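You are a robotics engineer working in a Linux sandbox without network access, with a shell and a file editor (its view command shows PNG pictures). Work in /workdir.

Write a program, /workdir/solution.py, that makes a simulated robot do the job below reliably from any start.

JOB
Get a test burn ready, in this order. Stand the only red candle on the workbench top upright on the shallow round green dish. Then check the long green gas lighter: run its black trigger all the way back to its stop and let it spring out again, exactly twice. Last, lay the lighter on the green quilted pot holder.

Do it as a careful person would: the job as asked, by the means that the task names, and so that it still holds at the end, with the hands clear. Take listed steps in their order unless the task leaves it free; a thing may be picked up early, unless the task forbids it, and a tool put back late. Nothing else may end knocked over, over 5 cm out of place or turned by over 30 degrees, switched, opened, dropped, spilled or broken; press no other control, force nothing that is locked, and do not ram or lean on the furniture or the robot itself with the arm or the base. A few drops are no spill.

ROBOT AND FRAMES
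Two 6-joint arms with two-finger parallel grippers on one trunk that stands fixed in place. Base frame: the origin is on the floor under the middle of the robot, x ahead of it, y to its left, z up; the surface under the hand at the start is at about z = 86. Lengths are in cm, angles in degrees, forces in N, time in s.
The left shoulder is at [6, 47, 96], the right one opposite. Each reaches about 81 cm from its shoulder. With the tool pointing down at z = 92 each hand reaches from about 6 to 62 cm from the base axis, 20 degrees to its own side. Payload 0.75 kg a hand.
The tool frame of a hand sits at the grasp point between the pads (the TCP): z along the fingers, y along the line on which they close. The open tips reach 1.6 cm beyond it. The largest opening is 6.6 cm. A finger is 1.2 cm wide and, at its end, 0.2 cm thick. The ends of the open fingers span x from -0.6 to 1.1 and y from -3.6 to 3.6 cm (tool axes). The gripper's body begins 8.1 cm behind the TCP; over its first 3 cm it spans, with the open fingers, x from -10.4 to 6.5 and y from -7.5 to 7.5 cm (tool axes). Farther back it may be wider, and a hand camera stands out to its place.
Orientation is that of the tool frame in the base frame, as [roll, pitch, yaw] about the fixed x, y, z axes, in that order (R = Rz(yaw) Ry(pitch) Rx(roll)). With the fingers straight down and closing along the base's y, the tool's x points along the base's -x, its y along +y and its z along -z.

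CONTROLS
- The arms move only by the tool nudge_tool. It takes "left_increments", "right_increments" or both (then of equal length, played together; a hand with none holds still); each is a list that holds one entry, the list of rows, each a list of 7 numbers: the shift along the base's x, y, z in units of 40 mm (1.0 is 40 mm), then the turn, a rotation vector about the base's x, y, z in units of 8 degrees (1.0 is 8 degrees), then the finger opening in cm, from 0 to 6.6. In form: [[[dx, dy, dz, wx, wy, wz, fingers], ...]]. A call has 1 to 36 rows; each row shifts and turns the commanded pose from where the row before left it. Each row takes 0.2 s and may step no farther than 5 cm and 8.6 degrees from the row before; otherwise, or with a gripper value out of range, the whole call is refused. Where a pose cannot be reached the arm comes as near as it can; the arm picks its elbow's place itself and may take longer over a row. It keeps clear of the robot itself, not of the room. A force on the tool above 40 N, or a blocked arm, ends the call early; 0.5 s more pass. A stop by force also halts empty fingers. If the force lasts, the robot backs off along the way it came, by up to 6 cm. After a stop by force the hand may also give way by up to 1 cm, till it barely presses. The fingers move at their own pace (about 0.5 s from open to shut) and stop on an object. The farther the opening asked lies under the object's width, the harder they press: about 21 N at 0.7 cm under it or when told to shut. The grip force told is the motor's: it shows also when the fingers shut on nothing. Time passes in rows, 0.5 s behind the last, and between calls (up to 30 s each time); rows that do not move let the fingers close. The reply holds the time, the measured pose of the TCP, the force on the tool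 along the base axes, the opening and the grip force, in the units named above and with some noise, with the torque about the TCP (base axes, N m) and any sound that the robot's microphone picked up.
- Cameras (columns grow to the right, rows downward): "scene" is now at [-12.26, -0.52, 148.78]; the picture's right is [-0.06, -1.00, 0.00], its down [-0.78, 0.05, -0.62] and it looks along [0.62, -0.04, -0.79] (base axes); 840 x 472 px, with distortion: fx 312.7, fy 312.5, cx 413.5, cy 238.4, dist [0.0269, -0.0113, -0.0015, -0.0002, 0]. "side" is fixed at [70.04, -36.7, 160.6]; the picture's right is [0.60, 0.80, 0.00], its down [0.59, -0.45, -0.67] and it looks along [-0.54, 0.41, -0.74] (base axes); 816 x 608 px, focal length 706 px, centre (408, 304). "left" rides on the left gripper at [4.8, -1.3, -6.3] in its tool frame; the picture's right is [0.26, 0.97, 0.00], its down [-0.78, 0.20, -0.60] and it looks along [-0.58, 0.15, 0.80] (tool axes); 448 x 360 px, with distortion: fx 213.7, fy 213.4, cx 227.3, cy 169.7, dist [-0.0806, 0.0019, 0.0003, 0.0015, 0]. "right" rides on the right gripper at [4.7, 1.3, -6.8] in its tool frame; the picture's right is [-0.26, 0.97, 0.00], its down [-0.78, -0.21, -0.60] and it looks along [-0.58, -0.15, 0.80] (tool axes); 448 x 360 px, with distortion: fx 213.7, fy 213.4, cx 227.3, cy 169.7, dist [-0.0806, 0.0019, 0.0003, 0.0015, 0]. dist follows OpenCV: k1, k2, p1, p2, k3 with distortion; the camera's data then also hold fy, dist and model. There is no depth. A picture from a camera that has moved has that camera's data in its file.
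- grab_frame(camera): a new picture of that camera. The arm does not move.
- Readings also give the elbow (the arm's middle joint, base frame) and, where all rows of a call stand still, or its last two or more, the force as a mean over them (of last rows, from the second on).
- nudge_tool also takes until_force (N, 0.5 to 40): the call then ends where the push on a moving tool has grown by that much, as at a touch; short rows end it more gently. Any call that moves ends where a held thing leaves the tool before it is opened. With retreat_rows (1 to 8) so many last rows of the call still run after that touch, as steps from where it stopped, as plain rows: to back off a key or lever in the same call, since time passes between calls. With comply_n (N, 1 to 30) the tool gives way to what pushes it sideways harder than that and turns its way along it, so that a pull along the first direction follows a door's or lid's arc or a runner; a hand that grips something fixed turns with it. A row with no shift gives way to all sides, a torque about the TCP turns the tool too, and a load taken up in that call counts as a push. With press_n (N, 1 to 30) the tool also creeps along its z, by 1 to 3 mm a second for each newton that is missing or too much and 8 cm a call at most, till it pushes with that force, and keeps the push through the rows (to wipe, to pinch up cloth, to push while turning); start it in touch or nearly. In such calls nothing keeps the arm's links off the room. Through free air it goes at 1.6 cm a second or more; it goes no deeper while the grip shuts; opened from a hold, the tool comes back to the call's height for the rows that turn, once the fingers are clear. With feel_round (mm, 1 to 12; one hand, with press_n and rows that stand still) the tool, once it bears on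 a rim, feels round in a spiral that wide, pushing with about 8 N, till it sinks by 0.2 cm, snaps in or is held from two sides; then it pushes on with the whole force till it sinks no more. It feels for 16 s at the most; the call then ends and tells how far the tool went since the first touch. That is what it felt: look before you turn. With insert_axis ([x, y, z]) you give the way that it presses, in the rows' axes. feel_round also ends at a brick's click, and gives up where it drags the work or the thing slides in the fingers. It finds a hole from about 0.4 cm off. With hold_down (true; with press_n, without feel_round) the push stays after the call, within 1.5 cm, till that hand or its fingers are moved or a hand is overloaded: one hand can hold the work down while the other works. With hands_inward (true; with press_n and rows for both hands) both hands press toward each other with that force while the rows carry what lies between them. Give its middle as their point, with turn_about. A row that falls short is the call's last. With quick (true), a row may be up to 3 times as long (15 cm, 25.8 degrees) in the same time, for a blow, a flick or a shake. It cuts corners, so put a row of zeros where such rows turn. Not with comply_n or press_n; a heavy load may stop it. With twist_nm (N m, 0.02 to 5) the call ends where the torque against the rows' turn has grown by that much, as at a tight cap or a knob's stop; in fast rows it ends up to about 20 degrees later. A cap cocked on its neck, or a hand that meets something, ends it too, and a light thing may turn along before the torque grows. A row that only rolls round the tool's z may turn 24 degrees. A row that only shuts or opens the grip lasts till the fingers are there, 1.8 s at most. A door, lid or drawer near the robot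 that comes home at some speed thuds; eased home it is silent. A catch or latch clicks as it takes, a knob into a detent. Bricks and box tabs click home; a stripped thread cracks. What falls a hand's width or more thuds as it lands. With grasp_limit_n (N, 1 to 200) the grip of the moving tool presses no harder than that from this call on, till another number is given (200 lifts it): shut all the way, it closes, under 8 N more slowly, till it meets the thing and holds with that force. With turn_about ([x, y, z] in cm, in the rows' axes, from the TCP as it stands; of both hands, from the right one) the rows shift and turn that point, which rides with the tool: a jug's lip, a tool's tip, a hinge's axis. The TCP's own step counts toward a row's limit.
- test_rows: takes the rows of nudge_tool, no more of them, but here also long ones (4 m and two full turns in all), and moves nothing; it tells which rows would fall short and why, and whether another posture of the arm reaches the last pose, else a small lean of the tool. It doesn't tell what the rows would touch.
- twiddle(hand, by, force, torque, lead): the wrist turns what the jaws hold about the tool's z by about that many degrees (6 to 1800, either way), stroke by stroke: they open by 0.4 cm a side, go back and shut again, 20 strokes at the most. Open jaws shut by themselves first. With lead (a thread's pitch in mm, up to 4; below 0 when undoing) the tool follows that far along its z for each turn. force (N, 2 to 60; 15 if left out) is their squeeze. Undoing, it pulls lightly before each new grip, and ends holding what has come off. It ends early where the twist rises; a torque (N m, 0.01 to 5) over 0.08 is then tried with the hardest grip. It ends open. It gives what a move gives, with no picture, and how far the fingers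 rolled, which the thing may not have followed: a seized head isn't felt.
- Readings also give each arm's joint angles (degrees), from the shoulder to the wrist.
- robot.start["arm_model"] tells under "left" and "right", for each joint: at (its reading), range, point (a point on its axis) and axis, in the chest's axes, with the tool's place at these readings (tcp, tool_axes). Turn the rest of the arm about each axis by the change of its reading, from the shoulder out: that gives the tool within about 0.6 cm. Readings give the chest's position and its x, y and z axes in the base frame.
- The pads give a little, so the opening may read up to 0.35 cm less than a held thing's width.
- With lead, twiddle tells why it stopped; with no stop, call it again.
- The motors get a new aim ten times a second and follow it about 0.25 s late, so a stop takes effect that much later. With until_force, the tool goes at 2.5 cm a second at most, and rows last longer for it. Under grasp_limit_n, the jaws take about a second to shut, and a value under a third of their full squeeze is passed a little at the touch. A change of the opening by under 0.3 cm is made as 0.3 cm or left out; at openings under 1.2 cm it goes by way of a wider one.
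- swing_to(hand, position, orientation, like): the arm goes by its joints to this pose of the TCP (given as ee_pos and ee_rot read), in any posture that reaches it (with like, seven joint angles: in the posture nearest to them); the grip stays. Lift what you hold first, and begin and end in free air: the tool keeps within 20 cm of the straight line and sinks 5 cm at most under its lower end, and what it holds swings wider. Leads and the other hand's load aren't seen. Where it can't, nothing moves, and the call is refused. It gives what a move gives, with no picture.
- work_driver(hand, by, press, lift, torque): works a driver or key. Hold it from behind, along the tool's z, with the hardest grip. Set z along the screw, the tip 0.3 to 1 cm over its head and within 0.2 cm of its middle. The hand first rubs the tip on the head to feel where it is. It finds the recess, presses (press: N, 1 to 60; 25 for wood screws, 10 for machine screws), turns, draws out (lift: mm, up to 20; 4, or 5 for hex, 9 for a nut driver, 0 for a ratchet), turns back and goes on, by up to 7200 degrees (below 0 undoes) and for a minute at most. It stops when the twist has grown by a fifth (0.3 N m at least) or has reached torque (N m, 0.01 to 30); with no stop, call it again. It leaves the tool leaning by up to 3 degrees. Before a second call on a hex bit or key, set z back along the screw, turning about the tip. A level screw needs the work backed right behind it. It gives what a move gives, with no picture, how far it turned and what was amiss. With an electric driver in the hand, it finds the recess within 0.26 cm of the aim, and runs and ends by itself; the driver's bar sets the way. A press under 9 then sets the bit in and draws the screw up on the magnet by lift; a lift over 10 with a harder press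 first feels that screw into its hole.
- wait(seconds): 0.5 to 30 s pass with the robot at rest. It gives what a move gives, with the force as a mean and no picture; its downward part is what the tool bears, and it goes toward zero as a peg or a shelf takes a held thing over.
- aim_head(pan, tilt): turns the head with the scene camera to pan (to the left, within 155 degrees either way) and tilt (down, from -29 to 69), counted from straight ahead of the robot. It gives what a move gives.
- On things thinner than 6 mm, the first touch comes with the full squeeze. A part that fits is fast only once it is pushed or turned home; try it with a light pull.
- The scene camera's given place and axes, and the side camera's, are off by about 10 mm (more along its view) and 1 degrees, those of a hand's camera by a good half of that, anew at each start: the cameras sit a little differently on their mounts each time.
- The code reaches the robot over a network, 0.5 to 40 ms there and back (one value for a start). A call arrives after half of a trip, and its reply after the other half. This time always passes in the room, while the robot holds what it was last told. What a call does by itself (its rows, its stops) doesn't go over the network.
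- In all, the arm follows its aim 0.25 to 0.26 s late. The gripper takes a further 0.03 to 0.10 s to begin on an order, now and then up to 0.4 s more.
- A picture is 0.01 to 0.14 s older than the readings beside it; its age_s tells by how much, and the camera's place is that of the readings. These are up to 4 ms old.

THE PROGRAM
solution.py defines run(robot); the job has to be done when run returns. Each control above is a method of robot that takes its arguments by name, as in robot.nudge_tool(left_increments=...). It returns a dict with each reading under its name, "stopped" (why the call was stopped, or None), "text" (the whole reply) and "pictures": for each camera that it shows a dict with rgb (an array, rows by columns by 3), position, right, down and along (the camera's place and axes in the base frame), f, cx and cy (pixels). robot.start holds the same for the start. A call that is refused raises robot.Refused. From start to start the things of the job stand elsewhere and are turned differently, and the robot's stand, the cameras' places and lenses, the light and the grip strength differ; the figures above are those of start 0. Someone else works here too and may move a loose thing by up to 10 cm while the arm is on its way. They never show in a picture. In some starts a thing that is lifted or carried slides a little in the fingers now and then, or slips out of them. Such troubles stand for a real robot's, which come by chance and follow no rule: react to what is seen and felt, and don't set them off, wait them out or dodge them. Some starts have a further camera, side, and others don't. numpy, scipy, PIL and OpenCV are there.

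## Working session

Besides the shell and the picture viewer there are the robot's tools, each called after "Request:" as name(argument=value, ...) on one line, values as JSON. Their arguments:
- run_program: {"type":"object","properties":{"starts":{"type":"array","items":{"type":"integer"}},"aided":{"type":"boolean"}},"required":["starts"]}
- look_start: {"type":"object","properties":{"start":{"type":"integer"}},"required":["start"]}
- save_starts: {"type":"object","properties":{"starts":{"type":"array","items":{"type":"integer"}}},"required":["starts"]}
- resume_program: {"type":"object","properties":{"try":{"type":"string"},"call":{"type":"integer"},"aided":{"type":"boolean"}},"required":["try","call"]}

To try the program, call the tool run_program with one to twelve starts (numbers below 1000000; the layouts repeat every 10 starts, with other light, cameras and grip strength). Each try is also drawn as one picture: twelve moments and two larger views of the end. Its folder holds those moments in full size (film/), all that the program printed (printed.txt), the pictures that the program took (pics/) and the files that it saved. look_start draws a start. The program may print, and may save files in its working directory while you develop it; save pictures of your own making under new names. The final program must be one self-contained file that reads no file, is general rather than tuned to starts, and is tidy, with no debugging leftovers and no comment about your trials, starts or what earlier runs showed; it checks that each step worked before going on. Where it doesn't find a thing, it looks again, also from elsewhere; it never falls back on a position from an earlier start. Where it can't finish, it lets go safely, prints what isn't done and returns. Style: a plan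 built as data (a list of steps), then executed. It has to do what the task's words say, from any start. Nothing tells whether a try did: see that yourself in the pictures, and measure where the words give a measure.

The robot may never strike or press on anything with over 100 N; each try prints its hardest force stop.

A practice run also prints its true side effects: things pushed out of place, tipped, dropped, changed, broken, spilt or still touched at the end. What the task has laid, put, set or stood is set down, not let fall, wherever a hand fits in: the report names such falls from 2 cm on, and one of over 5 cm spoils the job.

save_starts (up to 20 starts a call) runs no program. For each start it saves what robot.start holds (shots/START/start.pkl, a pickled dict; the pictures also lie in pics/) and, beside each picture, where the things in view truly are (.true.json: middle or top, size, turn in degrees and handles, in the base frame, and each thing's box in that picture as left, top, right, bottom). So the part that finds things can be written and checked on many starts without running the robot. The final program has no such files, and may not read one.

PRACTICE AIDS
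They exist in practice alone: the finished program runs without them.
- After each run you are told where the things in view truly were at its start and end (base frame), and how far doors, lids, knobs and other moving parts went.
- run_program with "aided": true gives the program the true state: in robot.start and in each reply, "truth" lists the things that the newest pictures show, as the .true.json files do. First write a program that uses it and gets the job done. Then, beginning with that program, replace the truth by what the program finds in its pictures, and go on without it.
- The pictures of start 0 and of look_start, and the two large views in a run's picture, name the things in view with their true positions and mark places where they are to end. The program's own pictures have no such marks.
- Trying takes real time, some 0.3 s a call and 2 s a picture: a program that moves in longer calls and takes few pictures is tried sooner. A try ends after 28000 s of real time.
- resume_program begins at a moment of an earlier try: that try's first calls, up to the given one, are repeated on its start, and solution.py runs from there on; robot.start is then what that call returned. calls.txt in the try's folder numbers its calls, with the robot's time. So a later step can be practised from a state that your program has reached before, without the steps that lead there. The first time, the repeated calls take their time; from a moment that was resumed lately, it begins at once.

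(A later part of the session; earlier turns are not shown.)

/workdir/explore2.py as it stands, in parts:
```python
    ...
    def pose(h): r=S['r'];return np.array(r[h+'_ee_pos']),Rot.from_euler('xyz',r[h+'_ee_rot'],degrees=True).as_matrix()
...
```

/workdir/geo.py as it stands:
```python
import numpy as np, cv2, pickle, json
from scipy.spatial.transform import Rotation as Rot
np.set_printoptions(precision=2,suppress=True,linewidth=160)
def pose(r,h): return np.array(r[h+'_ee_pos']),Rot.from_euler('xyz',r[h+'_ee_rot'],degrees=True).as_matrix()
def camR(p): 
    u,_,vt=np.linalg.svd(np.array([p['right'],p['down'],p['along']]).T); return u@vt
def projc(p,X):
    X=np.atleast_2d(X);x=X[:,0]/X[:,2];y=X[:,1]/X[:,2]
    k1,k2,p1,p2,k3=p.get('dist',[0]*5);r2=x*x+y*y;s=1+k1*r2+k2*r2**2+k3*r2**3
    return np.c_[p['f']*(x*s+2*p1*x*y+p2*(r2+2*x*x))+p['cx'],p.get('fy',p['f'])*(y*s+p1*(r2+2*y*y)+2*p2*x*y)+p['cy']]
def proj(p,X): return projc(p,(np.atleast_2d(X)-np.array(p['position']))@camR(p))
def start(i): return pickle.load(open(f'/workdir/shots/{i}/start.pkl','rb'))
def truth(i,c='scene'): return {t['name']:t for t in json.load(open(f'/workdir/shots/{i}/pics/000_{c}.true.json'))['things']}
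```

Request:
run_program(starts=[0,1,2,3,4,5,6,7,8,9], aided=true)

```text
start 0: the program ran to its end; ended at 113 s after 137 calls; force stops 0; side effects: none; picture: runs/005_start0/film.png
truly, at the start (base frame, cm): red candle middle [44.3, 0.7, 89.2], turned 28.0 degrees; candle dish middle [30.1, -22.3, 86.8], turned -101.0 degrees; lighter trigger middle [26.6, 0.3, 88.4], slid to -0.0 (shut 0.0, open 0.5); long gas lighter middle [26.0, 1.9, 87.0], turned 19.0 degrees; pot holder middle [32.0, 31.9, 86.6], turned 73.0 degrees; nail middle [52.7, 15.2, 90.2], turned -90.0 degrees; nail middle [52.7, 20.8, 90.2], turned -90.0 degrees; wicked tealight cup middle [51.5, 8.6, 87.3], turned -90.0 degrees; silicone candle mould middle [55.5, 18.0, 89.4], turned -90.0 degrees; nail middle [58.3, 15.2, 90.2], turned -90.0 degrees; wicked tealight cup middle [51.9, 2.8, 87.3], turned -90.0 degrees; nail middle [58.3, 20.8, 90.2], turned -90.0 degrees; kitchen scale tare button middle [49.1, -24.9, 87.9], slid to -0.0 (shut 0.0, open 0.2); wicked tealight cup middle [57.7, 8.6, 87.3], turned -90.0 degrees; wicked tealight cup middle [58.1, 2.8, 87.3], turned -90.0 degrees; kitchen scale middle [58.0, -19.9, 86.9], turned -93.0 degrees
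truly, at the end (base frame, cm): red candle middle [29.8, -22.0, 89.7], turned 24.0 degrees; candle dish middle [30.1, -22.3, 86.8], turned -102.0 degrees; lighter trigger middle [29.8, 33.7, 89.5], slid to -0.0 (shut 0.0, open 0.5); long gas lighter middle [28.3, 34.6, 88.1], turned 59.0 degrees; pot holder middle [32.3, 32.8, 86.6], turned 74.0 degrees; enamel saucepan middle [60.6, 64.5, 90.4], turned 52.0 degrees; tool drawer middle [43.2, 59.7, 73.1], slid to 0.0 (shut 0.0, open 38.0); kitchen scale tare button middle [49.1, -24.9, 87.9], slid to -0.0 (shut 0.0, open 0.2)
truly, parts that move: lighter trigger slides from 0 (shut) to 5 (open) mm: -0 at the start, -0 to 5 on the way, -0 at the end; kitchen scale tare button slides from 0 (shut) to 2 (open) mm: -0 at the start, -0 to -0 on the way, -0 at the end; tool drawer slides from 0 (shut) to 380 (open) mm: 0 at the start, 0 to 0 on the way, 0 at the end; packing drawer slides from 0 (shut) to 380 (open) mm: 0 at the start, 0 to 0 on the way, 0 at the end
lean 22
lean 1 -4.802922863699166
lean 1

start 1: the program ran to its end; ended at 108 s after 137 calls; force stops 1, the hardest at 40 N; side effects: none; picture: runs/005_start1/film.png
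truly, at the start (base frame, cm): red candle middle [35.8, -24.5, 89.2], turned -10.0 degrees; candle dish middle [24.5, -31.7, 86.8], turned -179.0 degrees; lighter trigger middle [33.2, -2.2, 88.4], slid to -0.0 (shut 0.0, open 0.5); long gas lighter middle [32.8, -3.9, 87.0], turned 167.0 degrees; pot holder middle [33.4, 30.0, 86.6], turned 10.0 degrees; wicked tealight cup middle [44.4, 3.5, 87.3], turned -90.0 degrees; wicked tealight cup middle [44.8, -2.3, 87.3], turned -90.0 degrees; kitchen scale tare button middle [42.0, -30.0, 87.9], slid to -0.0 (shut 0.0, open 0.2); wicked tealight cup middle [50.6, 3.5, 87.3], turned -90.0 degrees; nail middle [52.7, 15.2, 90.2], turned -90.0 degrees; wicked tealight cup middle [51.0, -2.3, 87.3], turned -90.0 degrees; kitchen scale middle [50.9, -25.0, 86.9], turned -93.0 degrees; nail middle [52.7, 20.8, 90.2], turned -90.0 degrees; silicone candle mould middle [55.5, 18.0, 89.4], turned -90.0 degrees; nail middle [58.3, 15.2, 90.2], turned -90.0 degrees; packing drawer middle [43.2, -0.1, 73.1], slid to 0.0 (shut 0.0, open 38.0)
truly, at the end (base frame, cm): red candle middle [24.2, -30.8, 89.7], turned -8.0 degrees; candle dish middle [24.5, -31.7, 86.8], turned -179.0 degrees; lighter trigger middle [32.6, 27.7, 89.4], slid to -0.0 (shut 0.0, open 0.5); long gas lighter middle [33.0, 26.0, 88.0], turned -168.0 degrees; pot holder middle [32.0, 29.8, 86.6], turned 10.0 degrees; enamel saucepan middle [60.6, 64.5, 90.4], turned 52.0 degrees; tool drawer middle [43.2, 59.7, 73.1], slid to 0.0 (shut 0.0, open 38.0); kitchen scale tare button middle [42.0, -30.0, 87.9], slid to -0.0 (shut 0.0, open 0.2); kitchen scale middle [50.9, -25.0, 86.9], turned -93.0 degrees
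truly, parts that move: lighter trigger slides from 0 (shut) to 5 (open) mm: -0 at the start, -0 to 5 on the way, -0 at the end; kitchen scale tare button slides from 0 (shut) to 2 (open) mm: -0 at the start, -0 to -0 on the way, -0 at the end; packing drawer slides from 0 (shut) to 380 (open) mm: 0 at the start, 0 to 0 on the way, 0 at the end; tool drawer slides from 0 (shut) to 380 (open) mm: 0 at the start, 0 to 0 on the way, 0 at the end
lean 0
lean 15 138.06418449267164
lean 2

start 2: the program ran to its end; ended at 115 s after 144 calls; force stops 0; side effects: none; picture: runs/005_start2/film.png
truly, at the start (base frame, cm): red candle middle [40.7, 1.6, 89.2], turned -141.0 degrees; candle dish middle [33.2, -22.9, 86.8], turned 177.0 degrees; lighter trigger middle [25.1, 18.3, 88.4], slid to -0.0 (shut 0.0, open 0.5); long gas lighter middle [26.1, 16.8, 87.0], turned -147.0 degrees; pot holder middle [31.5, 42.4, 86.6], turned 16.0 degrees; kitchen scale tare button middle [43.8, -20.0, 87.9], slid to -0.0 (shut 0.0, open 0.2); wicked tealight cup middle [46.2, 13.5, 87.3], turned -90.0 degrees; silicone candle mould middle [55.5, 28.0, 89.4], turned -90.0 degrees; wicked tealight cup middle [46.6, 7.7, 87.3], turned -90.0 degrees; wicked tealight cup middle [52.4, 13.5, 87.3], turned -90.0 degrees; wicked tealight cup middle [52.8, 7.7, 87.3], turned -90.0 degrees; kitchen scale middle [52.7, -15.0, 86.9], turned -93.0 degrees; packing drawer middle [43.2, 9.9, 73.1], slid to 0.0 (shut 0.0, open 38.0)
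truly, at the end (base frame, cm): red candle middle [33.3, -22.7, 89.7], turned -153.0 degrees; candle dish middle [33.2, -22.9, 86.8], turned 177.0 degrees; lighter trigger middle [34.7, 41.8, 89.5], slid to -0.0 (shut 0.0, open 0.5); long gas lighter middle [36.4, 41.5, 88.1], turned -101.0 degrees; pot holder middle [31.5, 42.4, 86.6], turned 16.0 degrees; enamel saucepan middle [60.6, 74.5, 90.4], turned 52.0 degrees; tool drawer middle [43.2, 69.7, 73.1], slid to 0.0 (shut 0.0, open 38.0); nail middle [52.7, 30.8, 90.2], turned -90.0 degrees
truly, parts that move: lighter trigger slides from 0 (shut) to 5 (open) mm: -0 at the start, -0 to 5 on the way, -0 at the end; kitchen scale tare button slides from 0 (shut) to 2 (open) mm: -0 at the start, -0 to -0 on the way, -0 at the end; packing drawer slides from 0 (shut) to 380 (open) mm: 0 at the start, 0 to 0 on the way, 0 at the end; tool drawer slides from 0 (shut) to 380 (open) mm: 0 at the start, 0 to 0 on the way, 0 at the end
lean 17
lean 0 -0.6439727816902234
lean 0

start 3: the program ran to its end; ended at 109 s after 132 calls; force stops 0; side effects: none; picture: runs/005_start3/film.png
truly, at the start (base frame, cm): red candle middle [46.4, 0.1, 89.2], turned 80.0 degrees; candle dish middle [31.6, -19.4, 86.8], turned 133.0 degrees; lighter trigger middle [37.3, -0.8, 88.4], slid to -0.0 (shut 0.0, open 0.5); long gas lighter middle [37.2, 0.9, 87.0], turned 2.0 degrees; pot holder middle [40.4, 42.5, 86.6], turned 29.0 degrees; kitchen scale tare button middle [47.9, -20.1, 87.9], slid to -0.0 (shut 0.0, open 0.2); wicked tealight cup middle [50.3, 13.5, 87.3], turned -90.0 degrees; wicked tealight cup middle [50.7, 7.7, 87.3], turned -90.0 degrees; nail middle [57.7, 25.2, 90.2], turned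 -90.0 degrees; kitchen scale middle [56.8, -15.0, 86.9], turned -93.0 degrees; wicked tealight cup middle [56.5, 13.5, 87.3], turned -90.0 degrees; nail middle [57.7, 30.8, 90.2], turned -90.0 degrees; second mould cavity middle [57.7, 25.2, 87.1], slid to -0.0 (shut 0.0, open 0.0); wicked tealight cup middle [56.9, 7.7, 87.3], turned -90.0 degrees; silicone candle mould middle [60.5, 28.0, 89.4], turned -90.0 degrees; first mould cavity middle [57.7, 30.8, 87.1], slid to -0.0 (shut 0.0, open 0.0)
truly, at the end (base frame, cm): red candle middle [31.8, -19.6, 89.7], turned 76.0 degrees; candle dish middle [31.6, -19.4, 86.8], turned 133.0 degrees; lighter trigger middle [38.6, 44.9, 89.5], slid to -0.0 (shut 0.0, open 0.5); long gas lighter middle [37.2, 45.9, 88.1], turned 55.0 degrees; pot holder middle [40.6, 43.3, 86.6], turned 30.0 degrees; enamel saucepan middle [65.6, 74.5, 90.4], turned 52.0 degrees; tool drawer middle [48.3, 69.7, 73.1], slid to 0.0 (shut 0.0, open 38.0)
truly, parts that move: lighter trigger slides from 0 (shut) to 5 (open) mm: -0 at the start, -0 to 5 on the way, -0 at the end; kitchen scale tare button slides from 0 (shut) to 2 (open) mm: -0 at the start, -0 to -0 on the way, -0 at the end; second mould cavity slides from 0 (shut) to 0 (open) mm: -0 at the start, -0 to -0 on the way, -0 at the end; first mould cavity slides from 0 (shut) to 0 (open) mm: -0 at the start, -0 to -0 on the way, -0 at the end; tool drawer slides from 0 (shut) to 380 (open) mm: 0 at the start, 0 to 0 on the way, 0 at the end; packing drawer slides from 0 (shut) to 380 (open) mm: 0 at the start, 0 to 0 on the way, 0 at the end
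lean 24
lean 18 -31.21724901075882
lean 18

start 4: the program ran to its end; ended at 110 s after 136 calls; force stops 0; side effects: none; picture: runs/005_start4/film.png
truly, at the start (base frame, cm): red candle middle [46.0, -10.9, 89.2], turned -139.0 degrees; candle dish middle [34.5, -24.4, 86.8], turned -19.0 degrees; lighter trigger middle [43.3, 6.2, 88.4], slid to -0.0 (shut 0.0, open 0.5); long gas lighter middle [41.6, 6.0, 87.0], turned 96.0 degrees; pot holder middle [33.6, 20.7, 86.6], turned -178.0 degrees; nail middle [57.7, 20.2, 90.2], turned -90.0 degrees; wicked tealight cup middle [56.5, 2.5, 87.3], turned -90.0 degrees; nail middle [57.7, 25.8, 90.2], turned -90.0 degrees; wicked tealight cup middle [56.9, -3.3, 87.3], turned -90.0 degrees; silicone candle mould middle [60.5, 23.0, 89.4], turned -90.0 degrees; nail middle [63.3, 20.2, 90.2], turned -90.0 degrees; packing drawer middle [48.2, 4.9, 73.1], slid to 0.0 (shut 0.0, open 38.0); wicked tealight cup middle [62.7, 2.5, 87.3], turned -90.0 degrees; nail middle [63.3, 25.8, 90.2], turned -90.0 degrees; wicked tealight cup middle [63.1, -3.3, 87.3], turned -90.0 degrees
truly, at the end (base frame, cm): red candle middle [34.7, -24.2, 89.7], turned -142.0 degrees; candle dish middle [34.5, -24.4, 86.8], turned -19.0 degrees; lighter trigger middle [31.2, 19.7, 89.5], slid to -0.0 (shut 0.0, open 0.5); long gas lighter middle [29.5, 19.4, 88.1], turned 98.0 degrees; pot holder middle [33.7, 19.9, 86.6], turned -178.0 degrees; enamel saucepan middle [65.6, 69.5, 90.4], turned 52.0 degrees; tool drawer middle [48.2, 64.7, 73.1], slid to 0.0 (shut 0.0, open 38.0); kitchen scale tare button middle [54.1, -31.1, 87.9], slid to -0.0 (shut 0.0, open 0.2)
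truly, parts that move: lighter trigger slides from 0 (shut) to 5 (open) mm: -0 at the start, -0 to 5 on the way, -0 at the end; packing drawer slides from 0 (shut) to 380 (open) mm: 0 at the start, 0 to 0 on the way, 0 at the end; tool drawer slides from 0 (shut) to 380 (open) mm: 0 at the start, 0 to 0 on the way, 0 at the end; kitchen scale tare button slides from 0 (shut) to 2 (open) mm: -0 at the start, -0 to -0 on the way, -0 at the end
lean 1
lean 12 53.56595573860437
lean 16

start 5: the program ran to its end; ended at 102 s after 131 calls; force stops 0; side effects: none; picture: runs/005_start5/film.png
truly, at the start (base frame, cm): red candle middle [55.2, -7.0, 89.2], turned 96.0 degrees; candle dish middle [39.8, -18.0, 86.8], turned -97.0 degrees; lighter trigger middle [40.3, 11.4, 88.4], slid to -0.0 (shut 0.0, open 0.5); long gas lighter middle [41.5, 10.2, 87.0], turned -135.0 degrees; pot holder middle [42.5, 39.2, 86.6], turned -67.0 degrees; wicked tealight cup middle [55.5, 8.5, 87.3], turned -90.0 degrees; silicone candle mould middle [65.5, 23.0, 89.4], turned -90.0 degrees; wicked tealight cup middle [55.9, 2.7, 87.3], turned -90.0 degrees; wicked tealight cup middle [61.7, 8.5, 87.3], turned -90.0 degrees; wicked tealight cup middle [62.1, 2.7, 87.3], turned -90.0 degrees
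truly, at the end (base frame, cm): red candle middle [40.1, -17.6, 89.7], turned 111.0 degrees; candle dish middle [39.8, -18.0, 86.8], turned -97.0 degrees; lighter trigger middle [45.5, 38.9, 89.5], slid to -0.0 (shut 0.0, open 0.5); long gas lighter middle [47.2, 38.7, 88.2], turned -98.0 degrees; pot holder middle [42.4, 39.4, 86.6], turned -67.0 degrees; tool drawer middle [53.2, 64.7, 73.1], slid to 0.0 (shut 0.0, open 38.0); enamel saucepan middle [70.6, 69.5, 90.4], turned 52.0 degrees
truly, parts that move: lighter trigger slides from 0 (shut) to 5 (open) mm: -0 at the start, -0 to 5 on the way, -0 at the end; tool drawer slides from 0 (shut) to 380 (open) mm: 0 at the start, 0 to 0 on the way, 0 at the end; kitchen scale tare button slides from 0 (shut) to 2 (open) mm: -0 at the start, -0 to -0 on the way, -0 at the end; packing drawer slides from 0 (shut) to 380 (open) mm: 0 at the start, 0 to 0 on the way, 0 at the end
lean 28
lean 0 1.0654639119379397
lean 0

start 6: the program ran to its end; ended at 115 s after 147 calls; force stops 0; side effects: none; picture: runs/005_start6/film.png
truly, at the start (base frame, cm): red candle middle [51.6, -20.7, 89.2], turned -88.0 degrees; candle dish middle [40.5, -13.6, 86.8], turned -83.0 degrees; lighter trigger middle [31.2, 3.6, 88.4], slid to -0.0 (shut 0.0, open 0.5); long gas lighter middle [30.3, 5.0, 87.0], turned 31.0 degrees; pot holder middle [39.7, 28.0, 86.6], turned 147.0 degrees; nail middle [57.7, 15.2, 90.2], turned -90.0 degrees; nail middle [57.7, 20.8, 90.2], turned -90.0 degrees; second mould cavity middle [57.7, 15.2, 87.1], slid to -0.0 (shut 0.0, open 0.0); first mould cavity middle [57.7, 20.8, 87.1], slid to -0.0 (shut 0.0, open 0.0); silicone candle mould middle [60.5, 18.0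, 89.4], turned -90.0 degrees; nail middle [63.3, 15.2, 90.2], turned -90.0 degrees; wicked tealight cup middle [61.0, 3.5, 87.3], turned -90.0 degrees; nail middle [63.3, 20.8, 90.2], turned -90.0 degrees; fourth mould cavity middle [63.3, 15.2, 87.1], slid to -0.0 (shut 0.0, open 0.0); packing drawer middle [48.2, -0.1, 73.1], slid to 0.0 (shut 0.0, open 38.0); wicked tealight cup middle [61.4, -2.3, 87.3], turned -90.0 degrees
truly, at the end (base frame, cm): red candle middle [40.8, -13.7, 89.7], turned -75.0 degrees; candle dish middle [40.5, -13.6, 86.8], turned -83.0 degrees; lighter trigger middle [37.5, 29.3, 89.5], slid to -0.0 (shut 0.0, open 0.5); long gas lighter middle [36.1, 30.2, 88.1], turned 59.0 degrees; pot holder middle [39.2, 27.4, 86.6], turned 147.0 degrees; enamel saucepan middle [65.6, 64.5, 90.4], turned 52.0 degrees; tool drawer middle [48.2, 59.7, 73.1], slid to 0.0 (shut 0.0, open 38.0)
truly, parts that move: lighter trigger slides from 0 (shut) to 5 (open) mm: -0 at the start, -0 to -0 on the way, -0 at the end; second mould cavity slides from 0 (shut) to 0 (open) mm: -0 at the start, -0 to -0 on the way, -0 at the end; first mould cavity slides from 0 (shut) to 0 (open) mm: -0 at the start, -0 to -0 on the way, -0 at the end; fourth mould cavity slides from 0 (shut) to 0 (open) mm: -0 at the start, -0 to -0 on the way, -0 at the end; packing drawer slides from 0 (shut) to 380 (open) mm: 0 at the start, 0 to 0 on the way, 0 at the end; tool drawer slides from 0 (shut) to 380 (open) mm: 0 at the start, 0 to 0 on the way, 0 at the end; kitchen scale tare button slides from 0 (shut) to 2 (open) mm: -0 at the start, -0 to -0 on the way, -0 at the end; third mould cavity slides from 0 (shut) to 0 (open) mm: -0 at the start, -0 to -0 on the way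, -0 at the end
lean 0
lean 0 0.8586144479246514
lean 0

start 7: the program ran to its end; ended at 112 s after 136 calls; force stops 1, the hardest at 40 N; side effects: none; picture: runs/005_start7/film.png
truly, at the start (base frame, cm): red candle middle [48.3, -2.6, 89.2], turned 32.0 degrees; candle dish middle [34.7, -17.4, 86.8], turned -122.0 degrees; lighter trigger middle [32.7, 2.1, 88.4], slid to -0.0 (shut 0.0, open 0.5); long gas lighter middle [32.2, 3.7, 87.0], turned 18.0 degrees; pot holder middle [44.2, 42.4, 86.6], turned -3.0 degrees; kitchen scale tare button middle [54.1, -23.0, 87.9], slid to -0.0 (shut 0.0, open 0.2); wicked tealight cup middle [56.5, 10.5, 87.3], turned -90.0 degrees; wicked tealight cup middle [56.9, 4.7, 87.3], turned -90.0 degrees; nail middle [57.7, 25.2, 90.2], turned -90.0 degrees; second mould cavity middle [57.7, 25.2, 87.1], slid to -0.0 (shut 0.0, open 0.0); nail middle [57.7, 30.8, 90.2], turned -90.0 degrees; packing drawer middle [48.2, 9.9, 73.1], slid to 0.0 (shut 0.0, open 38.0); first mould cavity middle [57.7, 30.8, 87.1], slid to -0.0 (shut 0.0, open 0.0); silicone candle mould middle [60.5, 28.0, 89.4], turned -90.0 degrees; wicked tealight cup middle [62.7, 10.5, 87.3], turned -90.0 degrees; kitchen scale middle [63.0, -18.0, 86.9], turned -93.0 degrees
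truly, at the end (base frame, cm): red candle middle [34.9, -17.0, 89.7], turned 32.0 degrees; candle dish middle [34.7, -17.4, 86.8], turned -122.0 degrees; lighter trigger middle [41.1, 42.6, 89.4], slid to -0.0 (shut 0.0, open 0.5); long gas lighter middle [39.6, 43.2, 87.9], turned 69.0 degrees; pot holder middle [43.8, 41.3, 86.6], turned -3.0 degrees; enamel saucepan middle [65.6, 74.5, 90.4], turned 52.0 degrees; tool drawer middle [48.2, 69.7, 73.1], slid to 0.0 (shut 0.0, open 38.0)
truly, parts that move: lighter trigger slides from 0 (shut) to 5 (open) mm: -0 at the start, -0 to 5 on the way, -0 at the end; kitchen scale tare button slides from 0 (shut) to 2 (open) mm: -0 at the start, -0 to -0 on the way, -0 at the end; second mould cavity slides from 0 (shut) to 0 (open) mm: -0 at the start, -0 to -0 on the way, -0 at the end; packing drawer slides from 0 (shut) to 380 (open) mm: 0 at the start, 0 to 0 on the way, 0 at the end; first mould cavity slides from 0 (shut) to 0 (open) mm: -0 at the start, -0 to -0 on the way, -0 at the end; tool drawer slides from 0 (shut) to 380 (open) mm: 0 at the start, 0 to 0 on the way, 0 at the end
lean 22
lean 4 -12.73803565315751
lean 5

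start 8: the program ran to its end; ended at 111 s after 134 calls; force stops 0; side effects: none; picture: runs/005_start8/film.png
truly, at the start (base frame, cm): red candle middle [42.0, 9.7, 89.2], turned 126.0 degrees; candle dish middle [25.8, -15.7, 86.8], turned 128.0 degrees; lighter trigger middle [29.0, 5.4, 88.4], slid to -0.0 (shut 0.0, open 0.5); long gas lighter middle [28.1, 6.9, 87.0], turned 31.0 degrees; pot holder middle [32.3, 43.0, 86.6], turned 13.0 degrees; nail middle [52.7, 25.8, 90.2], turned -90.0 degrees; nail middle [52.7, 20.2, 90.2], turned -90.0 degrees; silicone candle mould middle [55.5, 23.0, 89.4], turned -90.0 degrees; nail middle [58.3, 25.8, 90.2], turned -90.0 degrees; nail middle [58.3, 20.2, 90.2], turned -90.0 degrees; wicked tealight cup middle [51.5, 12.3, 87.3], turned -90.0 degrees; wicked tealight cup middle [57.7, 12.3, 87.3], turned -90.0 degrees; wicked tealight cup middle [51.9, 6.5, 87.3], turned -90.0 degrees; kitchen scale tare button middle [49.1, -21.2, 87.9], slid to -0.0 (shut 0.0, open 0.2); wicked tealight cup middle [58.1, 6.5, 87.3], turned -90.0 degrees; kitchen scale middle [58.0, -16.2, 86.9], turned -93.0 degrees
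truly, at the end (base frame, cm): red candle middle [26.6, -15.8, 89.7], turned 124.0 degrees; candle dish middle [25.8, -15.7, 86.8], turned 128.0 degrees; lighter trigger middle [28.9, 42.0, 89.4], slid to -0.0 (shut 0.0, open 0.5); long gas lighter middle [27.2, 42.1, 87.9], turned 85.0 degrees; pot holder middle [32.1, 41.8, 86.6], turned 13.0 degrees; enamel saucepan middle [60.6, 69.5, 90.4], turned 52.0 degrees; tool drawer middle [43.2, 64.7, 73.1], slid to 0.0 (shut 0.0, open 38.0)
truly, parts that move: lighter trigger slides from 0 (shut) to 5 (open) mm: -0 at the start, -0 to 5 on the way, -0 at the end; kitchen scale tare button slides from 0 (shut) to 2 (open) mm: -0 at the start, -0 to -0 on the way, -0 at the end; tool drawer slides from 0 (shut) to 380 (open) mm: 0 at the start, 0 to 0 on the way, 0 at the end; packing drawer slides from 0 (shut) to 380 (open) mm: 0 at the start, 0 to 0 on the way, 0 at the end
lean 39
lean 0 2.0624692555893773
lean 0

start 9: the program ran to its end; ended at 118 s after 145 calls; force stops 0; side effects: long gas lighter was let fall 3 cm into its place; picture: runs/005_start9/film.png
truly, at the start (base frame, cm): red candle middle [46.7, 9.1, 89.2], turned 27.0 degrees; candle dish middle [36.9, -13.8, 86.8], turned 168.0 degrees; lighter trigger middle [33.5, 7.6, 88.4], slid to -0.0 (shut 0.0, open 0.5); long gas lighter middle [34.5, 6.2, 87.0], turned -145.0 degrees; pot holder middle [42.5, 31.6, 86.6], turned 170.0 degrees; nail middle [57.7, 25.2, 90.2], turned -90.0 degrees; nail middle [57.7, 30.8, 90.2], turned -90.0 degrees; silicone candle mould middle [60.5, 28.0, 89.4], turned -90.0 degrees; nail middle [63.3, 25.2, 90.2], turned -90.0 degrees; wicked tealight cup middle [59.9, 13.5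, 87.3], turned -90.0 degrees; kitchen scale tare button middle [57.5, -20.1, 87.9], slid to -0.0 (shut 0.0, open 0.2); wicked tealight cup middle [60.3, 7.7, 87.3], turned -90.0 degrees; packing drawer middle [48.2, 9.9, 73.1], slid to 0.0 (shut 0.0, open 38.0); wicked tealight cup middle [66.1, 13.5, 87.3], turned -90.0 degrees; kitchen scale middle [66.4, -15.0, 86.9], turned -93.0 degrees; wicked tealight cup middle [66.5, 7.7, 87.3], turned -90.0 degrees
truly, at the end (base frame, cm): red candle middle [36.4, -13.2, 89.7], turned 23.0 degrees; candle dish middle [36.9, -13.8, 86.8], turned 168.0 degrees; lighter trigger middle [40.0, 20.4, 87.3], slid to -0.0 (shut 0.0, open 0.5); long gas lighter middle [41.1, 18.6, 87.3], turned 50.0 degrees; pot holder middle [43.5, 34.2, 86.6], turned 170.0 degrees; enamel saucepan middle [65.6, 74.5, 90.4], turned 52.0 degrees; tool drawer middle [48.3, 69.7, 73.1], slid to 0.0 (shut 0.0, open 38.0)
truly, parts that move: lighter trigger slides from 0 (shut) to 5 (open) mm: -0 at the start, -0 to 5 on the way, -0 at the end; kitchen scale tare button slides from 0 (shut) to 2 (open) mm: -0 at the start, -0 to -0 on the way, -0 at the end; packing drawer slides from 0 (shut) to 380 (open) mm: 0 at the start, 0 to 0 on the way, 0 at the end; tool drawer slides from 0 (shut) to 380 (open) mm: 0 at the start, 0 to 0 on the way, 0 at the end
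lean 47
lean 0 0.08613256390205493
lean 0
```

```bash
cd /workdir; cat > an1.py <<'EOF'
from geo import *
import explore2 as E
import matplotlib
EOF
python3 -c "import matplotlib" 2>&1 | tail -1; cat > an1.py <<'EOF'
from geo import *
import sys
for s in range(10):
    LOG,MOV,AM=pickle.load(open(f'runs/005_start{s}/log.pkl','rb'))
    M=[m for m in MOV if m.get('tag') in('press',)]
    print(s,'Fz ',' '.join('%4.0f'%m['r']['left_ft_force'][2] for m in M))
    print('  Fxy',' '.join('%4.0f'%np.hypot(*m['r']['left_ft_force'][:2]) for m in M))
    print('  dz ',' '.join('%4.1f'%(10*(88.8-(pose(m['r'],'left')[0]+pose(m['r'],'left')[1]@[.29,0,1.6])[2])) for m in M))
    print('  trg',' '.join('%4.1f'%(10*m['T']['lighter trigger']['now']) for m in M), np.array(M[-1]['T']['lighter trigger']['centre'][:2])-M[0]['T']['lighter trigger']['centre'][:2])
EOF
python3 an1.py; grep -h -v "\[\]$" runs/005_start*/out.txt | grep -v "^   \|^{" | cut -c1-330; grep -h STOP runs/005_start*/out.txt| cut -c1-230; grep -A9 "^lift" runs/005_start9/out.txt | tail -10 | cut -c1-200
```

```text
ModuleNotFoundError: No module named 'matplotlib'
0 Fz     8    9    9    9   14   12   14   15   24   20   23   24   31
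  Fxy    7   12    7    1   14    1    2    1   20    2    8    9   21
  dz   1.8  2.6  2.9  4.1  5.2  6.0  7.2  7.2  7.3  7.3  7.2  7.3  7.3
  trg -0.0  0.8  1.1  2.0  3.0  3.9  5.0  5.0  5.0  5.0  5.0  5.0  5.0 [-0.2  0.2]
1 Fz     4    6   10   14   11   15   15   19   24   25   24   27    4
  Fxy    8   13    3    9    2   12    3   15   21   23   13   19    1
  dz  -1.5 -0.0 -0.0  1.2  1.9  3.2  3.6  3.6  3.7  3.8  3.9  3.9  0.1
  trg  0.4  1.7  1.7  2.8  3.6  4.5  5.0  5.0  5.0  5.0  5.0  5.0  1.7 [-0.2  0.5]
2 Fz     7    9    8   12   12   14   12   16   17   17   24   22   28   31   27   32
  Fxy    3    8    1    7    3    8    2    6   11    1   13    6   15   14    2   17
  dz   0.4  1.6  2.1  2.9  3.2  3.9  5.1  5.2  6.0  6.1  6.3  6.3  6.4  6.4  6.6  6.6
  trg -0.0  0.6  1.0  1.9  2.2  2.8  4.2  4.2  4.9  5.0  5.0  5.0  5.0  5.0  5.0  5.0 [-0.2  0.3]
3 Fz     9   13   11   13   16   19   17   21   20   30
  Fxy    2   14    2    4   12   14    0   10    3   22
  dz  -1.2 -0.2  0.1  0.4  1.1  2.1  2.4  2.7  2.9  3.8
  trg  0.5  1.5  1.7  1.9  2.6  3.6  3.9  4.2  4.5  5.0 [-0.4  0.5]
4 Fz    10   15   15   15   15   15   18   22   23   23   27   32
  Fxy    2   15   12   11    9    5   11   15   15    3   16   21
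  dz  -0.7  1.2  1.3  1.4  1.8  2.7  2.8  2.9  3.0  3.2  3.2  3.3
  trg  2.1  3.7  3.8  3.8  4.1  4.9  5.0  5.0  5.0  5.0  5.0  5.0 [-0.2  0.3]
5 Fz     6   11    9   15   13   16   17   19   18   20   21   29
  Fxy    6   11    0   14    7   11   10   15    6    8    4   18
  dz   1.6  2.7  2.7  3.6  3.6  4.1  4.5  5.2  5.6  5.7  6.4  6.8
  trg  0.0  1.0  1.0  2.2  2.1  2.6  2.7  3.5  3.9  4.1  4.7  5.0 [-0.2  0.1]
6 Fz     5    3    5    2    2   11    8   13   15   15   22   24   18   27   31
  Fxy    3    3    2   10   15    9    6    3    8    2   15   15    1   19   20
  dz  -1.9  0.1  2.8  7.0  7.7  7.8  7.9  7.9  7.9  8.0  8.1  8.1  8.2  8.2  8.4
  trg -0.0 -0.0 -0.0 -0.0 -0.0 -0.0 -0.0 -0.0 -0.0 -0.0 -0.0 -0.0 -0.0 -0.0 -0.0 [-0.1  0. ]
7 Fz    14   15   13   10   19   19   15   23   23   23    6
  Fxy    9   12    2   10   14    5    6   14   10    6    1
  dz  -0.4 -0.1 -0.1  0.5  1.4  1.4  1.9  2.4  2.6  2.9 -1.2
  trg  1.8  2.1  2.4  2.9  3.6  3.6  4.1  4.6  4.8  5.0  1.4 [0.1 0.1]
8 Fz    12   10   12   15   16   18   19   18   22   22   31
  Fxy   10    3    1    8    6   11    7    3   11    9   20
  dz   1.0  1.2  1.2  1.4  2.3  2.8  3.2  3.8  4.0  4.2  4.3
  trg  2.2  2.3  2.3  2.5  3.2  3.8  4.1  4.7  4.9  5.0  5.0 [0. 0.]
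9 Fz     6    9   11    9   15   12   16   15   20   21   26   26   26   32
  Fxy    3    1    4    9    7    2    9    2   10    7   16   10    1   17
  dz   1.5  2.6  2.7  4.0  4.3  5.3  5.7  6.3  6.4  6.4  6.5  6.5  6.8  6.8
  trg  0.4  1.5  1.5  2.8  3.1  4.0  4.5  5.0  5.0  5.0  5.0  5.0  5.0  5.0 [-0.1  0.2]
press 66.7 [26.63, 0.09, 89.88] [-179.8, 0.8, 109.2] [5.9, -12.6, 14.1] 0.0 16.4 None 0.3 [26.5, 0.4, 88.1] ['heard: click']
press 62.3 [33.06, -1.34, 90.1] [-169.7, -10.8, -103.9] [1.0, -1.6, 11.2] 0.0 26.0 None 0.36 [33.1, -2.1, 88.0] ['heard: click']
STOP 68.4 [33.02, -1.06, 90.29] [-169.7, -10.2, -104.2] [-0.3, 0.6, 4.2] 0.0 0.0 stopped in row 1 (left hand): the force on the tool passed its limit at 40 N (the readings are from after the stop); the commanded pose is now the measured one 0.17 [33.0, -1.8, 88.2] ['stops so far: 1, the hardest at 40 N', 'stopped in row 1 (left 
press 68.4 [33.02, -1.06, 90.29] [-169.7, -10.2, -104.2] [-0.3, 0.6, 4.2] 0.0 0.0 stopped in row 1 (left hand): the force on the tool passed its limit at 40 N (the readings are from after the stop); the commanded pose is now the measured one 0.17 [33.0, -1.8, 88.2] ['stops so far: 1, the hardest at 40 N', 'stopped in row 1 (left
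rel 69.1 [33.05, -1.15, 90.4] [-169.3, -10.2, -104.3] [1.8, -3.1, 4.4] 0.0 0.0 None 0.07 [33.1, -1.9, 88.3] ['stops so far: 1, the hardest at 40 N']
rel 69.9 [33.05, -1.16, 90.4] [-169.4, -10.3, -104.2] [-3.9, 6.0, 0.5] 0.0 0.0 None 0.07 [33.1, -1.9, 88.3] ['stops so far: 1, the hardest at 40 N']
rel 70.6 [33.17, -1.38, 90.58] [-169.0, -10.8, -104.3] [-1.6, 1.9, -0.8] 0.0 0.1 None -0.0 [33.1, -2.0, 88.4] ['stops so far: 1, the hardest at 40 N']
rel 71.3 [33.27, -1.53, 90.81] [-168.8, -11.1, -104.3] [-5.4, 11.0, -5.1] 0.0 0.0 None -0.0 [33.1, -2.0, 88.4] ['stops so far: 1, the hardest at 40 N']
rel 72.0 [33.27, -1.64, 90.94] [-168.7, -11.3, -104.3] [-4.6, 8.8, -4.4] 0.0 0.1 None -0.0 [33.1, -2.0, 88.4] ['stops so far: 1, the hardest at 40 N']
rel 72.7 [33.42, -1.81, 91.02] [-168.2, -11.7, -104.4] [1.6, -2.4, -1.7] 0.0 0.1 None -0.0 [33.1, -2.0, 88.4] ['stops so far: 1, the hardest at 40 N']
rel 73.4 [33.52, -1.96, 91.24] [-167.9, -12.0, -104.5] [1.8, -0.4, -2.3] 0.0 0.0 None -0.0 [33.1, -2.0, 88.4] ['stops so far: 1, the hardest at 40 N']
rel 74.2 [33.63, -2.15, 91.53] [-167.5, -12.3, -104.6] [-3.6, 6.0, -6.2] 0.0 0.1 None -0.0 [33.1, -2.0, 88.4] ['stops so far: 1, the hardest at 40 N']
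rel 74.9 [33.7, -2.31, 91.69] [-167.3, -12.6, -104.5] [1.3, -2.4, -4.2] 0.0 0.0 None -0.0 [33.1, -2.0, 88.4] ['stops so far: 1, the hardest at 40 N']
rel 75.6 [33.8, -2.47, 91.81] [-167.0, -13.0, -104.6] [0.9, 0.1, -6.5] 0.0 0.1 None -0.0 [33.1, -2.0, 88.4] ['stops so far: 1, the hardest at 40 N']
rel 76.3 [33.9, -2.64, 92.11] [-166.6, -13.3, -104.7] [-1.0, 3.6, -6.4] 0.0 0.2 None -0.0 [33.1, -2.0, 88.4] ['stops so far: 1, the hardest at 40 N']
rel 77.0 [33.94, -2.73, 92.24] [-166.5, -13.5, -104.7] [-0.1, 1.4, -6.9] 0.0 0.0 None -0.0 [33.1, -2.0, 88.4] ['stops so far: 1, the hardest at 40 N']
rel 77.7 [34.0, -2.94, 92.37] [-166.2, -14.0, -104.7] [0.7, 1.5, -7.5] 0.0 0.0 None -0.0 [33.1, -2.0, 88.4] ['stops so far: 1, the hardest at 40 N']
dn 82.9 [33.84, 1.0, 92.95] [179.7, -1.9, -103.1] [-13.9, 21.5, -4.3] 6.61 0.1 None -0.0 [33.1, -2.0, 88.4] ['stops so far: 1, the hardest at 40 N']
dn 85.5 [33.85, 1.08, 90.51] [-179.9, -2.0, -102.8] [4.8, -7.0, 5.3] 6.61 0.0 None -0.0 [33.1, -2.0, 88.4] ['stops so far: 1, the hardest at 40 N']
dn 88.1 [33.76, 0.98, 88.13] [-179.9, -2.1, -103.3] [8.9, -14.6, 12.9] 6.61 0.0 None -0.0 [33.1, -2.0, 88.4] ['stops so far: 1, the hardest at 40 N']
grip 89.0 [33.71, 0.97, 88.09] [180.0, -2.2, -102.9] [-3.0, 4.3, 2.9] 2.49 33.1 None -0.0 [33.0, -2.0, 88.5] ['stops so far: 1, the hardest at 40 N']
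lift 90.5 [33.6, 1.17, 90.93] [178.4, -0.7, -102.9] [-4.7, 6.9, -7.6] 2.49 33.0 None -0.0 [32.9, -1.8, 91.2] ['stops so far: 1, the hardest at 40 N']
over 96.0 [33.28, 30.48, 93.01] [-179.3, -2.6, -73.7] [7.6, -6.0, 2.8] 2.49 33.0 None -0.0 [34.0, 28.0, 93.6] ['stops so far: 1, the hardest at 40 N']
set 98.4 [33.23, 30.34, 90.22] [179.6, -2.0, -73.8] [0.9, -1.0, 6.0] 2.49 32.6 None -0.0 [33.9, 27.9, 90.8] ['stops so far: 1, the hardest at 40 N']
set 99.1 [33.22, 30.33, 90.03] [179.6, -2.1, -73.9] [1.6, -0.7, 5.5] 2.49 33.4 None -0.0 [33.9, 27.9, 90.6] ['stops so far: 1, the hardest at 40 N']
set 99.8 [33.28, 30.3, 89.67] [179.7, -2.1, -73.9] [2.6, -1.1, 7.4] 2.49 33.2 None -0.0 [34.0, 27.8, 90.3] ['stops so far: 1, the hardest at 40 N']
set 100.5 [33.22, 30.33, 89.37] [179.6, -2.1, -73.8] [2.4, -1.5, 6.7] 2.49 32.9 None -0.0 [33.9, 27.8, 90.0] ['stops so far: 1, the hardest at 40 N']
set 101.2 [33.24, 30.32, 89.03] [179.6, -2.1, -74.0] [1.7, -2.1, 7.2] 2.49 32.9 None -0.0 [33.9, 27.8, 89.6] ['stops so far: 1, the hardest at 40 N']
set 102.0 [33.21, 30.32, 88.93] [179.7, -2.1, -74.0] [-1.0, 1.0, 10.3] 2.49 32.7 None -0.0 [33.9, 27.8, 89.5] ['stops so far: 1, the hardest at 40 N']
set 102.7 [33.25, 30.31, 88.9] [179.8, -2.2, -74.0] [3.0, -1.2, 21.7] 2.49 33.1 None -0.0 [33.9, 27.8, 89.5] ['stops so far: 1, the hardest at 40 N']
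press 68.0 [29.47, 11.68, 89.89] [179.9, -0.1, 122.9] [-1.4, 1.9, 12.3] 0.0 24.5 None 0.42 [29.3, 12.3, 88.0] ['heard: click']
press 68.2 [36.98, -0.5, 90.19] [170.4, 15.2, 90.7] [7.4, -11.6, 19.2] 0.0 23.5 None 0.36 [37.2, -0.7, 88.0] ['heard: click']
press 63.5 [43.4, 6.44, 90.28] [-170.1, 7.4, -173.4] [10.5, -11.0, 15.2] 0.0 25.8 None 0.37 [43.3, 6.2, 88.0] ['heard: click']
press 61.8 [40.4, 11.25, 89.88] [180.0, -0.2, 134.9] [10.4, -10.5, 18.7] 0.0 26.0 None 0.35 [40.2, 11.5, 88.0] ['heard: click']
press 67.0 [32.76, 1.93, 90.28] [178.8, 3.9, 107.9] [6.6, -11.8, 19.3] 0.0 23.0 None 0.36 [32.8, 2.0, 88.0] ['heard: click']
STOP 71.6 [32.71, 2.03, 90.54] [178.9, 4.3, 107.9] [0.4, 0.4, 6.1] 0.08 2.0 stopped in row 1 (left hand): the force on the tool passed its limit at 40 N (the readings are from after the stop); the commanded pose is now the measured one 0.14 [32.9, 2.1, 88.3] ['stops so far: 1, the hardest at 40 N', 'stopped in row 1 (left hand):
press 71.6 [32.71, 2.03, 90.54] [178.9, 4.3, 107.9] [0.4, 0.4, 6.1] 0.08 2.0 stopped in row 1 (left hand): the force on the tool passed its limit at 40 N (the readings are from after the stop); the commanded pose is now the measured one 0.14 [32.9, 2.1, 88.3] ['stops so far: 1, the hardest at 40 N', 'stopped in row 1 (left hand)
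rel 72.3 [32.74, 1.99, 90.71] [178.9, 4.3, 107.9] [-9.1, 17.2, -2.8] 0.0 0.2 None -0.0 [32.9, 2.1, 88.4] ['stops so far: 1, the hardest at 40 N']
rel 73.0 [32.83, 1.95, 90.71] [178.7, 4.5, 107.8] [-7.5, 12.0, -2.4] 0.0 0.4 None -0.0 [33.0, 2.0, 88.4] ['stops so far: 1, the hardest at 40 N']
rel 73.7 [32.94, 1.79, 90.83] [178.6, 5.0, 107.8] [4.4, -5.1, 3.0] 0.0 0.0 None -0.0 [33.0, 2.0, 88.4] ['stops so far: 1, the hardest at 40 N']
rel 74.4 [32.94, 1.76, 90.94] [178.6, 5.0, 107.8] [-7.0, 12.1, -5.7] 0.0 0.0 None -0.0 [33.0, 2.0, 88.4] ['stops so far: 1, the hardest at 40 N']
rel 75.1 [32.94, 1.75, 90.95] [178.6, 5.0, 107.8] [0.3, -1.6, -0.9] 0.0 0.0 None -0.0 [33.0, 2.0, 88.4] ['stops so far: 1, the hardest at 40 N']
rel 75.8 [33.05, 1.67, 91.0] [178.3, 5.3, 107.8] [-0.4, 0.9, -2.2] 0.0 0.1 None -0.0 [33.0, 2.0, 88.4] ['stops so far: 1, the hardest at 40 N']
rel 76.5 [33.15, 1.54, 91.25] [178.3, 5.6, 107.8] [-0.7, 0.8, -3.1] 0.0 0.0 None -0.0 [33.0, 2.0, 88.4] ['stops so far: 1, the hardest at 40 N']
rel 77.2 [33.18, 1.46, 91.35] [178.2, 5.7, 107.7] [-3.5, 7.0, -6.5] 0.0 0.1 None -0.0 [33.0, 2.0, 88.4] ['stops so far: 1, the hardest at 40 N']
rel 78.0 [33.25, 1.39, 91.39] [178.1, 6.0, 107.7] [4.8, -6.1, -1.9] 0.0 0.0 None -0.0 [33.0, 2.0, 88.4] ['stops so far: 1, the hardest at 40 N']
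rel 78.7 [33.31, 1.32, 91.52] [178.0, 6.2, 107.7] [0.8, 0.4, -5.6] 0.0 0.1 None -0.0 [33.0, 2.0, 88.4] ['stops so far: 1, the hardest at 40 N']
rel 79.4 [33.38, 1.14, 91.79] [177.9, 6.6, 107.7] [1.6, -1.4, -6.9] 0.0 0.1 None -0.0 [33.0, 2.0, 88.4] ['stops so far: 1, the hardest at 40 N']
dn 84.1 [33.98, -0.9, 92.98] [-179.9, 4.6, 107.8] [5.6, -12.3, 6.1] 6.59 0.0 None -0.0 [33.0, 2.0, 88.4] ['stops so far: 1, the hardest at 40 N']
dn 86.6 [33.91, -0.75, 90.45] [-179.8, 5.0, 108.0] [-4.5, 6.0, -4.1] 6.59 0.1 None -0.0 [33.0, 2.0, 88.4] ['stops so far: 1, the hardest at 40 N']
dn 89.4 [33.95, -0.72, 88.03] [179.9, 4.8, 108.0] [-11.5, 18.2, -1.0] 6.59 0.1 None -0.0 [33.0, 2.0, 88.4] ['stops so far: 1, the hardest at 40 N']
grip 90.5 [33.78, -0.75, 87.98] [-179.9, 4.5, 108.0] [-11.7, 21.4, -0.2] 2.5 29.9 None -0.0 [32.9, 2.0, 88.4] ['stops so far: 1, the hardest at 40 N']
lift 92.0 [33.73, -0.57, 90.79] [-179.6, 2.6, 108.1] [-3.8, 6.4, -7.8] 2.5 29.9 None -0.0 [32.9, 2.1, 91.3] ['stops so far: 1, the hardest at 40 N']
over 99.5 [44.48, 42.39, 93.7] [179.7, 6.5, 160.3] [5.0, -1.8, 4.7] 2.5 30.4 None -0.0 [41.6, 43.5, 94.3] ['stops so far: 1, the hardest at 40 N']
set 102.0 [44.36, 42.44, 90.28] [179.9, 5.2, 160.4] [3.4, 0.0, 6.0] 2.5 30.2 None -0.0 [41.6, 43.5, 90.9] ['stops so far: 1, the hardest at 40 N']
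set 102.7 [44.31, 42.45, 90.01] [179.9, 5.2, 160.4] [2.1, -0.6, 5.8] 2.5 30.4 None -0.0 [41.5, 43.5, 90.7] ['stops so far: 1, the hardest at 40 N']
set 103.4 [44.35, 42.42, 89.69] [-180.0, 5.2, 160.4] [2.5, -0.2, 5.8] 2.5 30.1 None -0.0 [41.5, 43.5, 90.3] ['stops so far: 1, the hardest at 40 N']
set 104.1 [44.39, 42.46, 89.42] [179.9, 5.2, 160.4] [3.4, 0.1, 5.4] 2.5 30.3 None -0.0 [41.6, 43.5, 90.1] ['stops so far: 1, the hardest at 40 N']
set 104.8 [44.29, 42.45, 89.08] [179.9, 5.2, 160.4] [2.5, -0.2, 5.5] 2.5 30.2 None -0.0 [41.5, 43.5, 89.7] ['stops so far: 1, the hardest at 40 N']
set 105.5 [44.33, 42.4, 88.84] [-180.0, 5.2, 160.5] [2.8, 0.3, 5.5] 2.5 30.6 None -0.0 [41.5, 43.5, 89.5] ['stops so far: 1, the hardest at 40 N']
set 106.2 [44.38, 42.4, 88.79] [179.9, 5.3, 160.5] [0.5, 0.5, 11.3] 2.5 30.4 None -0.0 [41.5, 43.5, 89.4] ['stops so far: 1, the hardest at 40 N']
set 106.9 [44.4, 42.42, 88.73] [179.9, 5.4, 160.5] [0.9, -0.7, 17.3] 2.5 30.1 None -0.0 [41.6, 43.5, 89.4] ['stops so far: 1, the hardest at 40 N']
press 68.0 [29.21, 5.08, 90.17] [179.9, 0.3, 120.9] [2.8, -5.8, 16.3] 0.0 24.4 None 0.32 [29.0, 5.4, 88.1] ['heard: click']
press 69.5 [33.66, 7.41, 89.97] [180.0, 0.2, 125.0] [4.0, -5.4, 15.4] 0.0 25.3 None 0.31 [33.5, 7.7, 88.1] ['heard: click']
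STOP 101.9 [38.48, 22.78, 92.83] [179.6, -0.1, 144.5] [5.8, -4.2, 2.0] 0.0 25.8 stopped in row 11 (left hand): the held thing left the tool; the commanded pose is now the measured one -0.0 [40.0, 20.4, 87.3] ['stopped in row 11 (left hand): the held thing left the tool; the commanded pose is now the measured one']
STOP 68.4 [33.02, -1.06, 90.29] [-169.7, -10.2, -104.2] [-0.3, 0.6, 4.2] 0.0 0.0 stopped in row 1 (left hand): the force on the tool passed its limit at 40 N (the readings are from after the stop); the commanded pose is now the me
STOP 71.6 [32.71, 2.03, 90.54] [178.9, 4.3, 107.9] [0.4, 0.4, 6.1] 0.08 2.0 stopped in row 1 (left hand): the force on the tool passed its limit at 40 N (the readings are from after the stop); the commanded pose is now the measure
STOP 101.9 [38.48, 22.78, 92.83] [179.6, -0.1, 144.5] [5.8, -4.2, 2.0] 0.0 25.8 stopped in row 11 (left hand): the held thing left the tool; the commanded pose is now the measured one -0.0 [40.0, 20.4, 87.3] ['stopped in row 11 (l
lift 98.8 [31.68, 10.13, 90.99] [-179.9, -2.5, 125.1] [0.6, -1.3, -9.7] 2.5 32.6 None -0.0 [33.3, 8.1, 91.4] []
STOP 101.9 [38.48, 22.78, 92.83] [179.6, -0.1, 144.5] [5.8, -4.2, 2.0] 0.0 25.8 stopped in row 11 (left hand): the held thing left the tool; the commanded pose is now the measured one -0.0 [40.0, 20.4
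over 103.8 [42.59, 31.19, 92.03] [-180.0, -0.8, 156.9] [13.1, -7.2, -0.5] 0.0 25.9 None -0.0 [40.0, 20.4, 87.3] []
{'name': 'long gas lighter', 'centre': [41.1, 18.6, 87.3], 'size': [2.6, 21.0, 2.0], 'yaw': 50.0, 'tilt': 90, 'foot_top_z': [86.0, 88.6]}
set 106.0 [42.8, 31.6, 90.89] [-179.9, 0.8, 157.5] [2.6, -0.8, 5.2] 0.0 25.3 None -0.0 [40.0, 20.4, 87.3] []
      [41.1, 18.6, 87.3] 90
set 106.8 [42.85, 31.56, 90.67] [-179.9, 0.9, 157.5] [2.2, -1.5, 5.6] 0.0 25.8 None -0.0 [40.0, 20.4, 87.3] []
      [41.1, 18.6, 87.3] 90
set 107.5 [42.85, 31.57, 90.34] [-179.9, 0.9, 157.5] [2.1, -0.9, 6.1] 0.0 26.5 None -0.0 [40.0, 20.4, 87.3] []
      [41.1, 18.6, 87.3] 90
```

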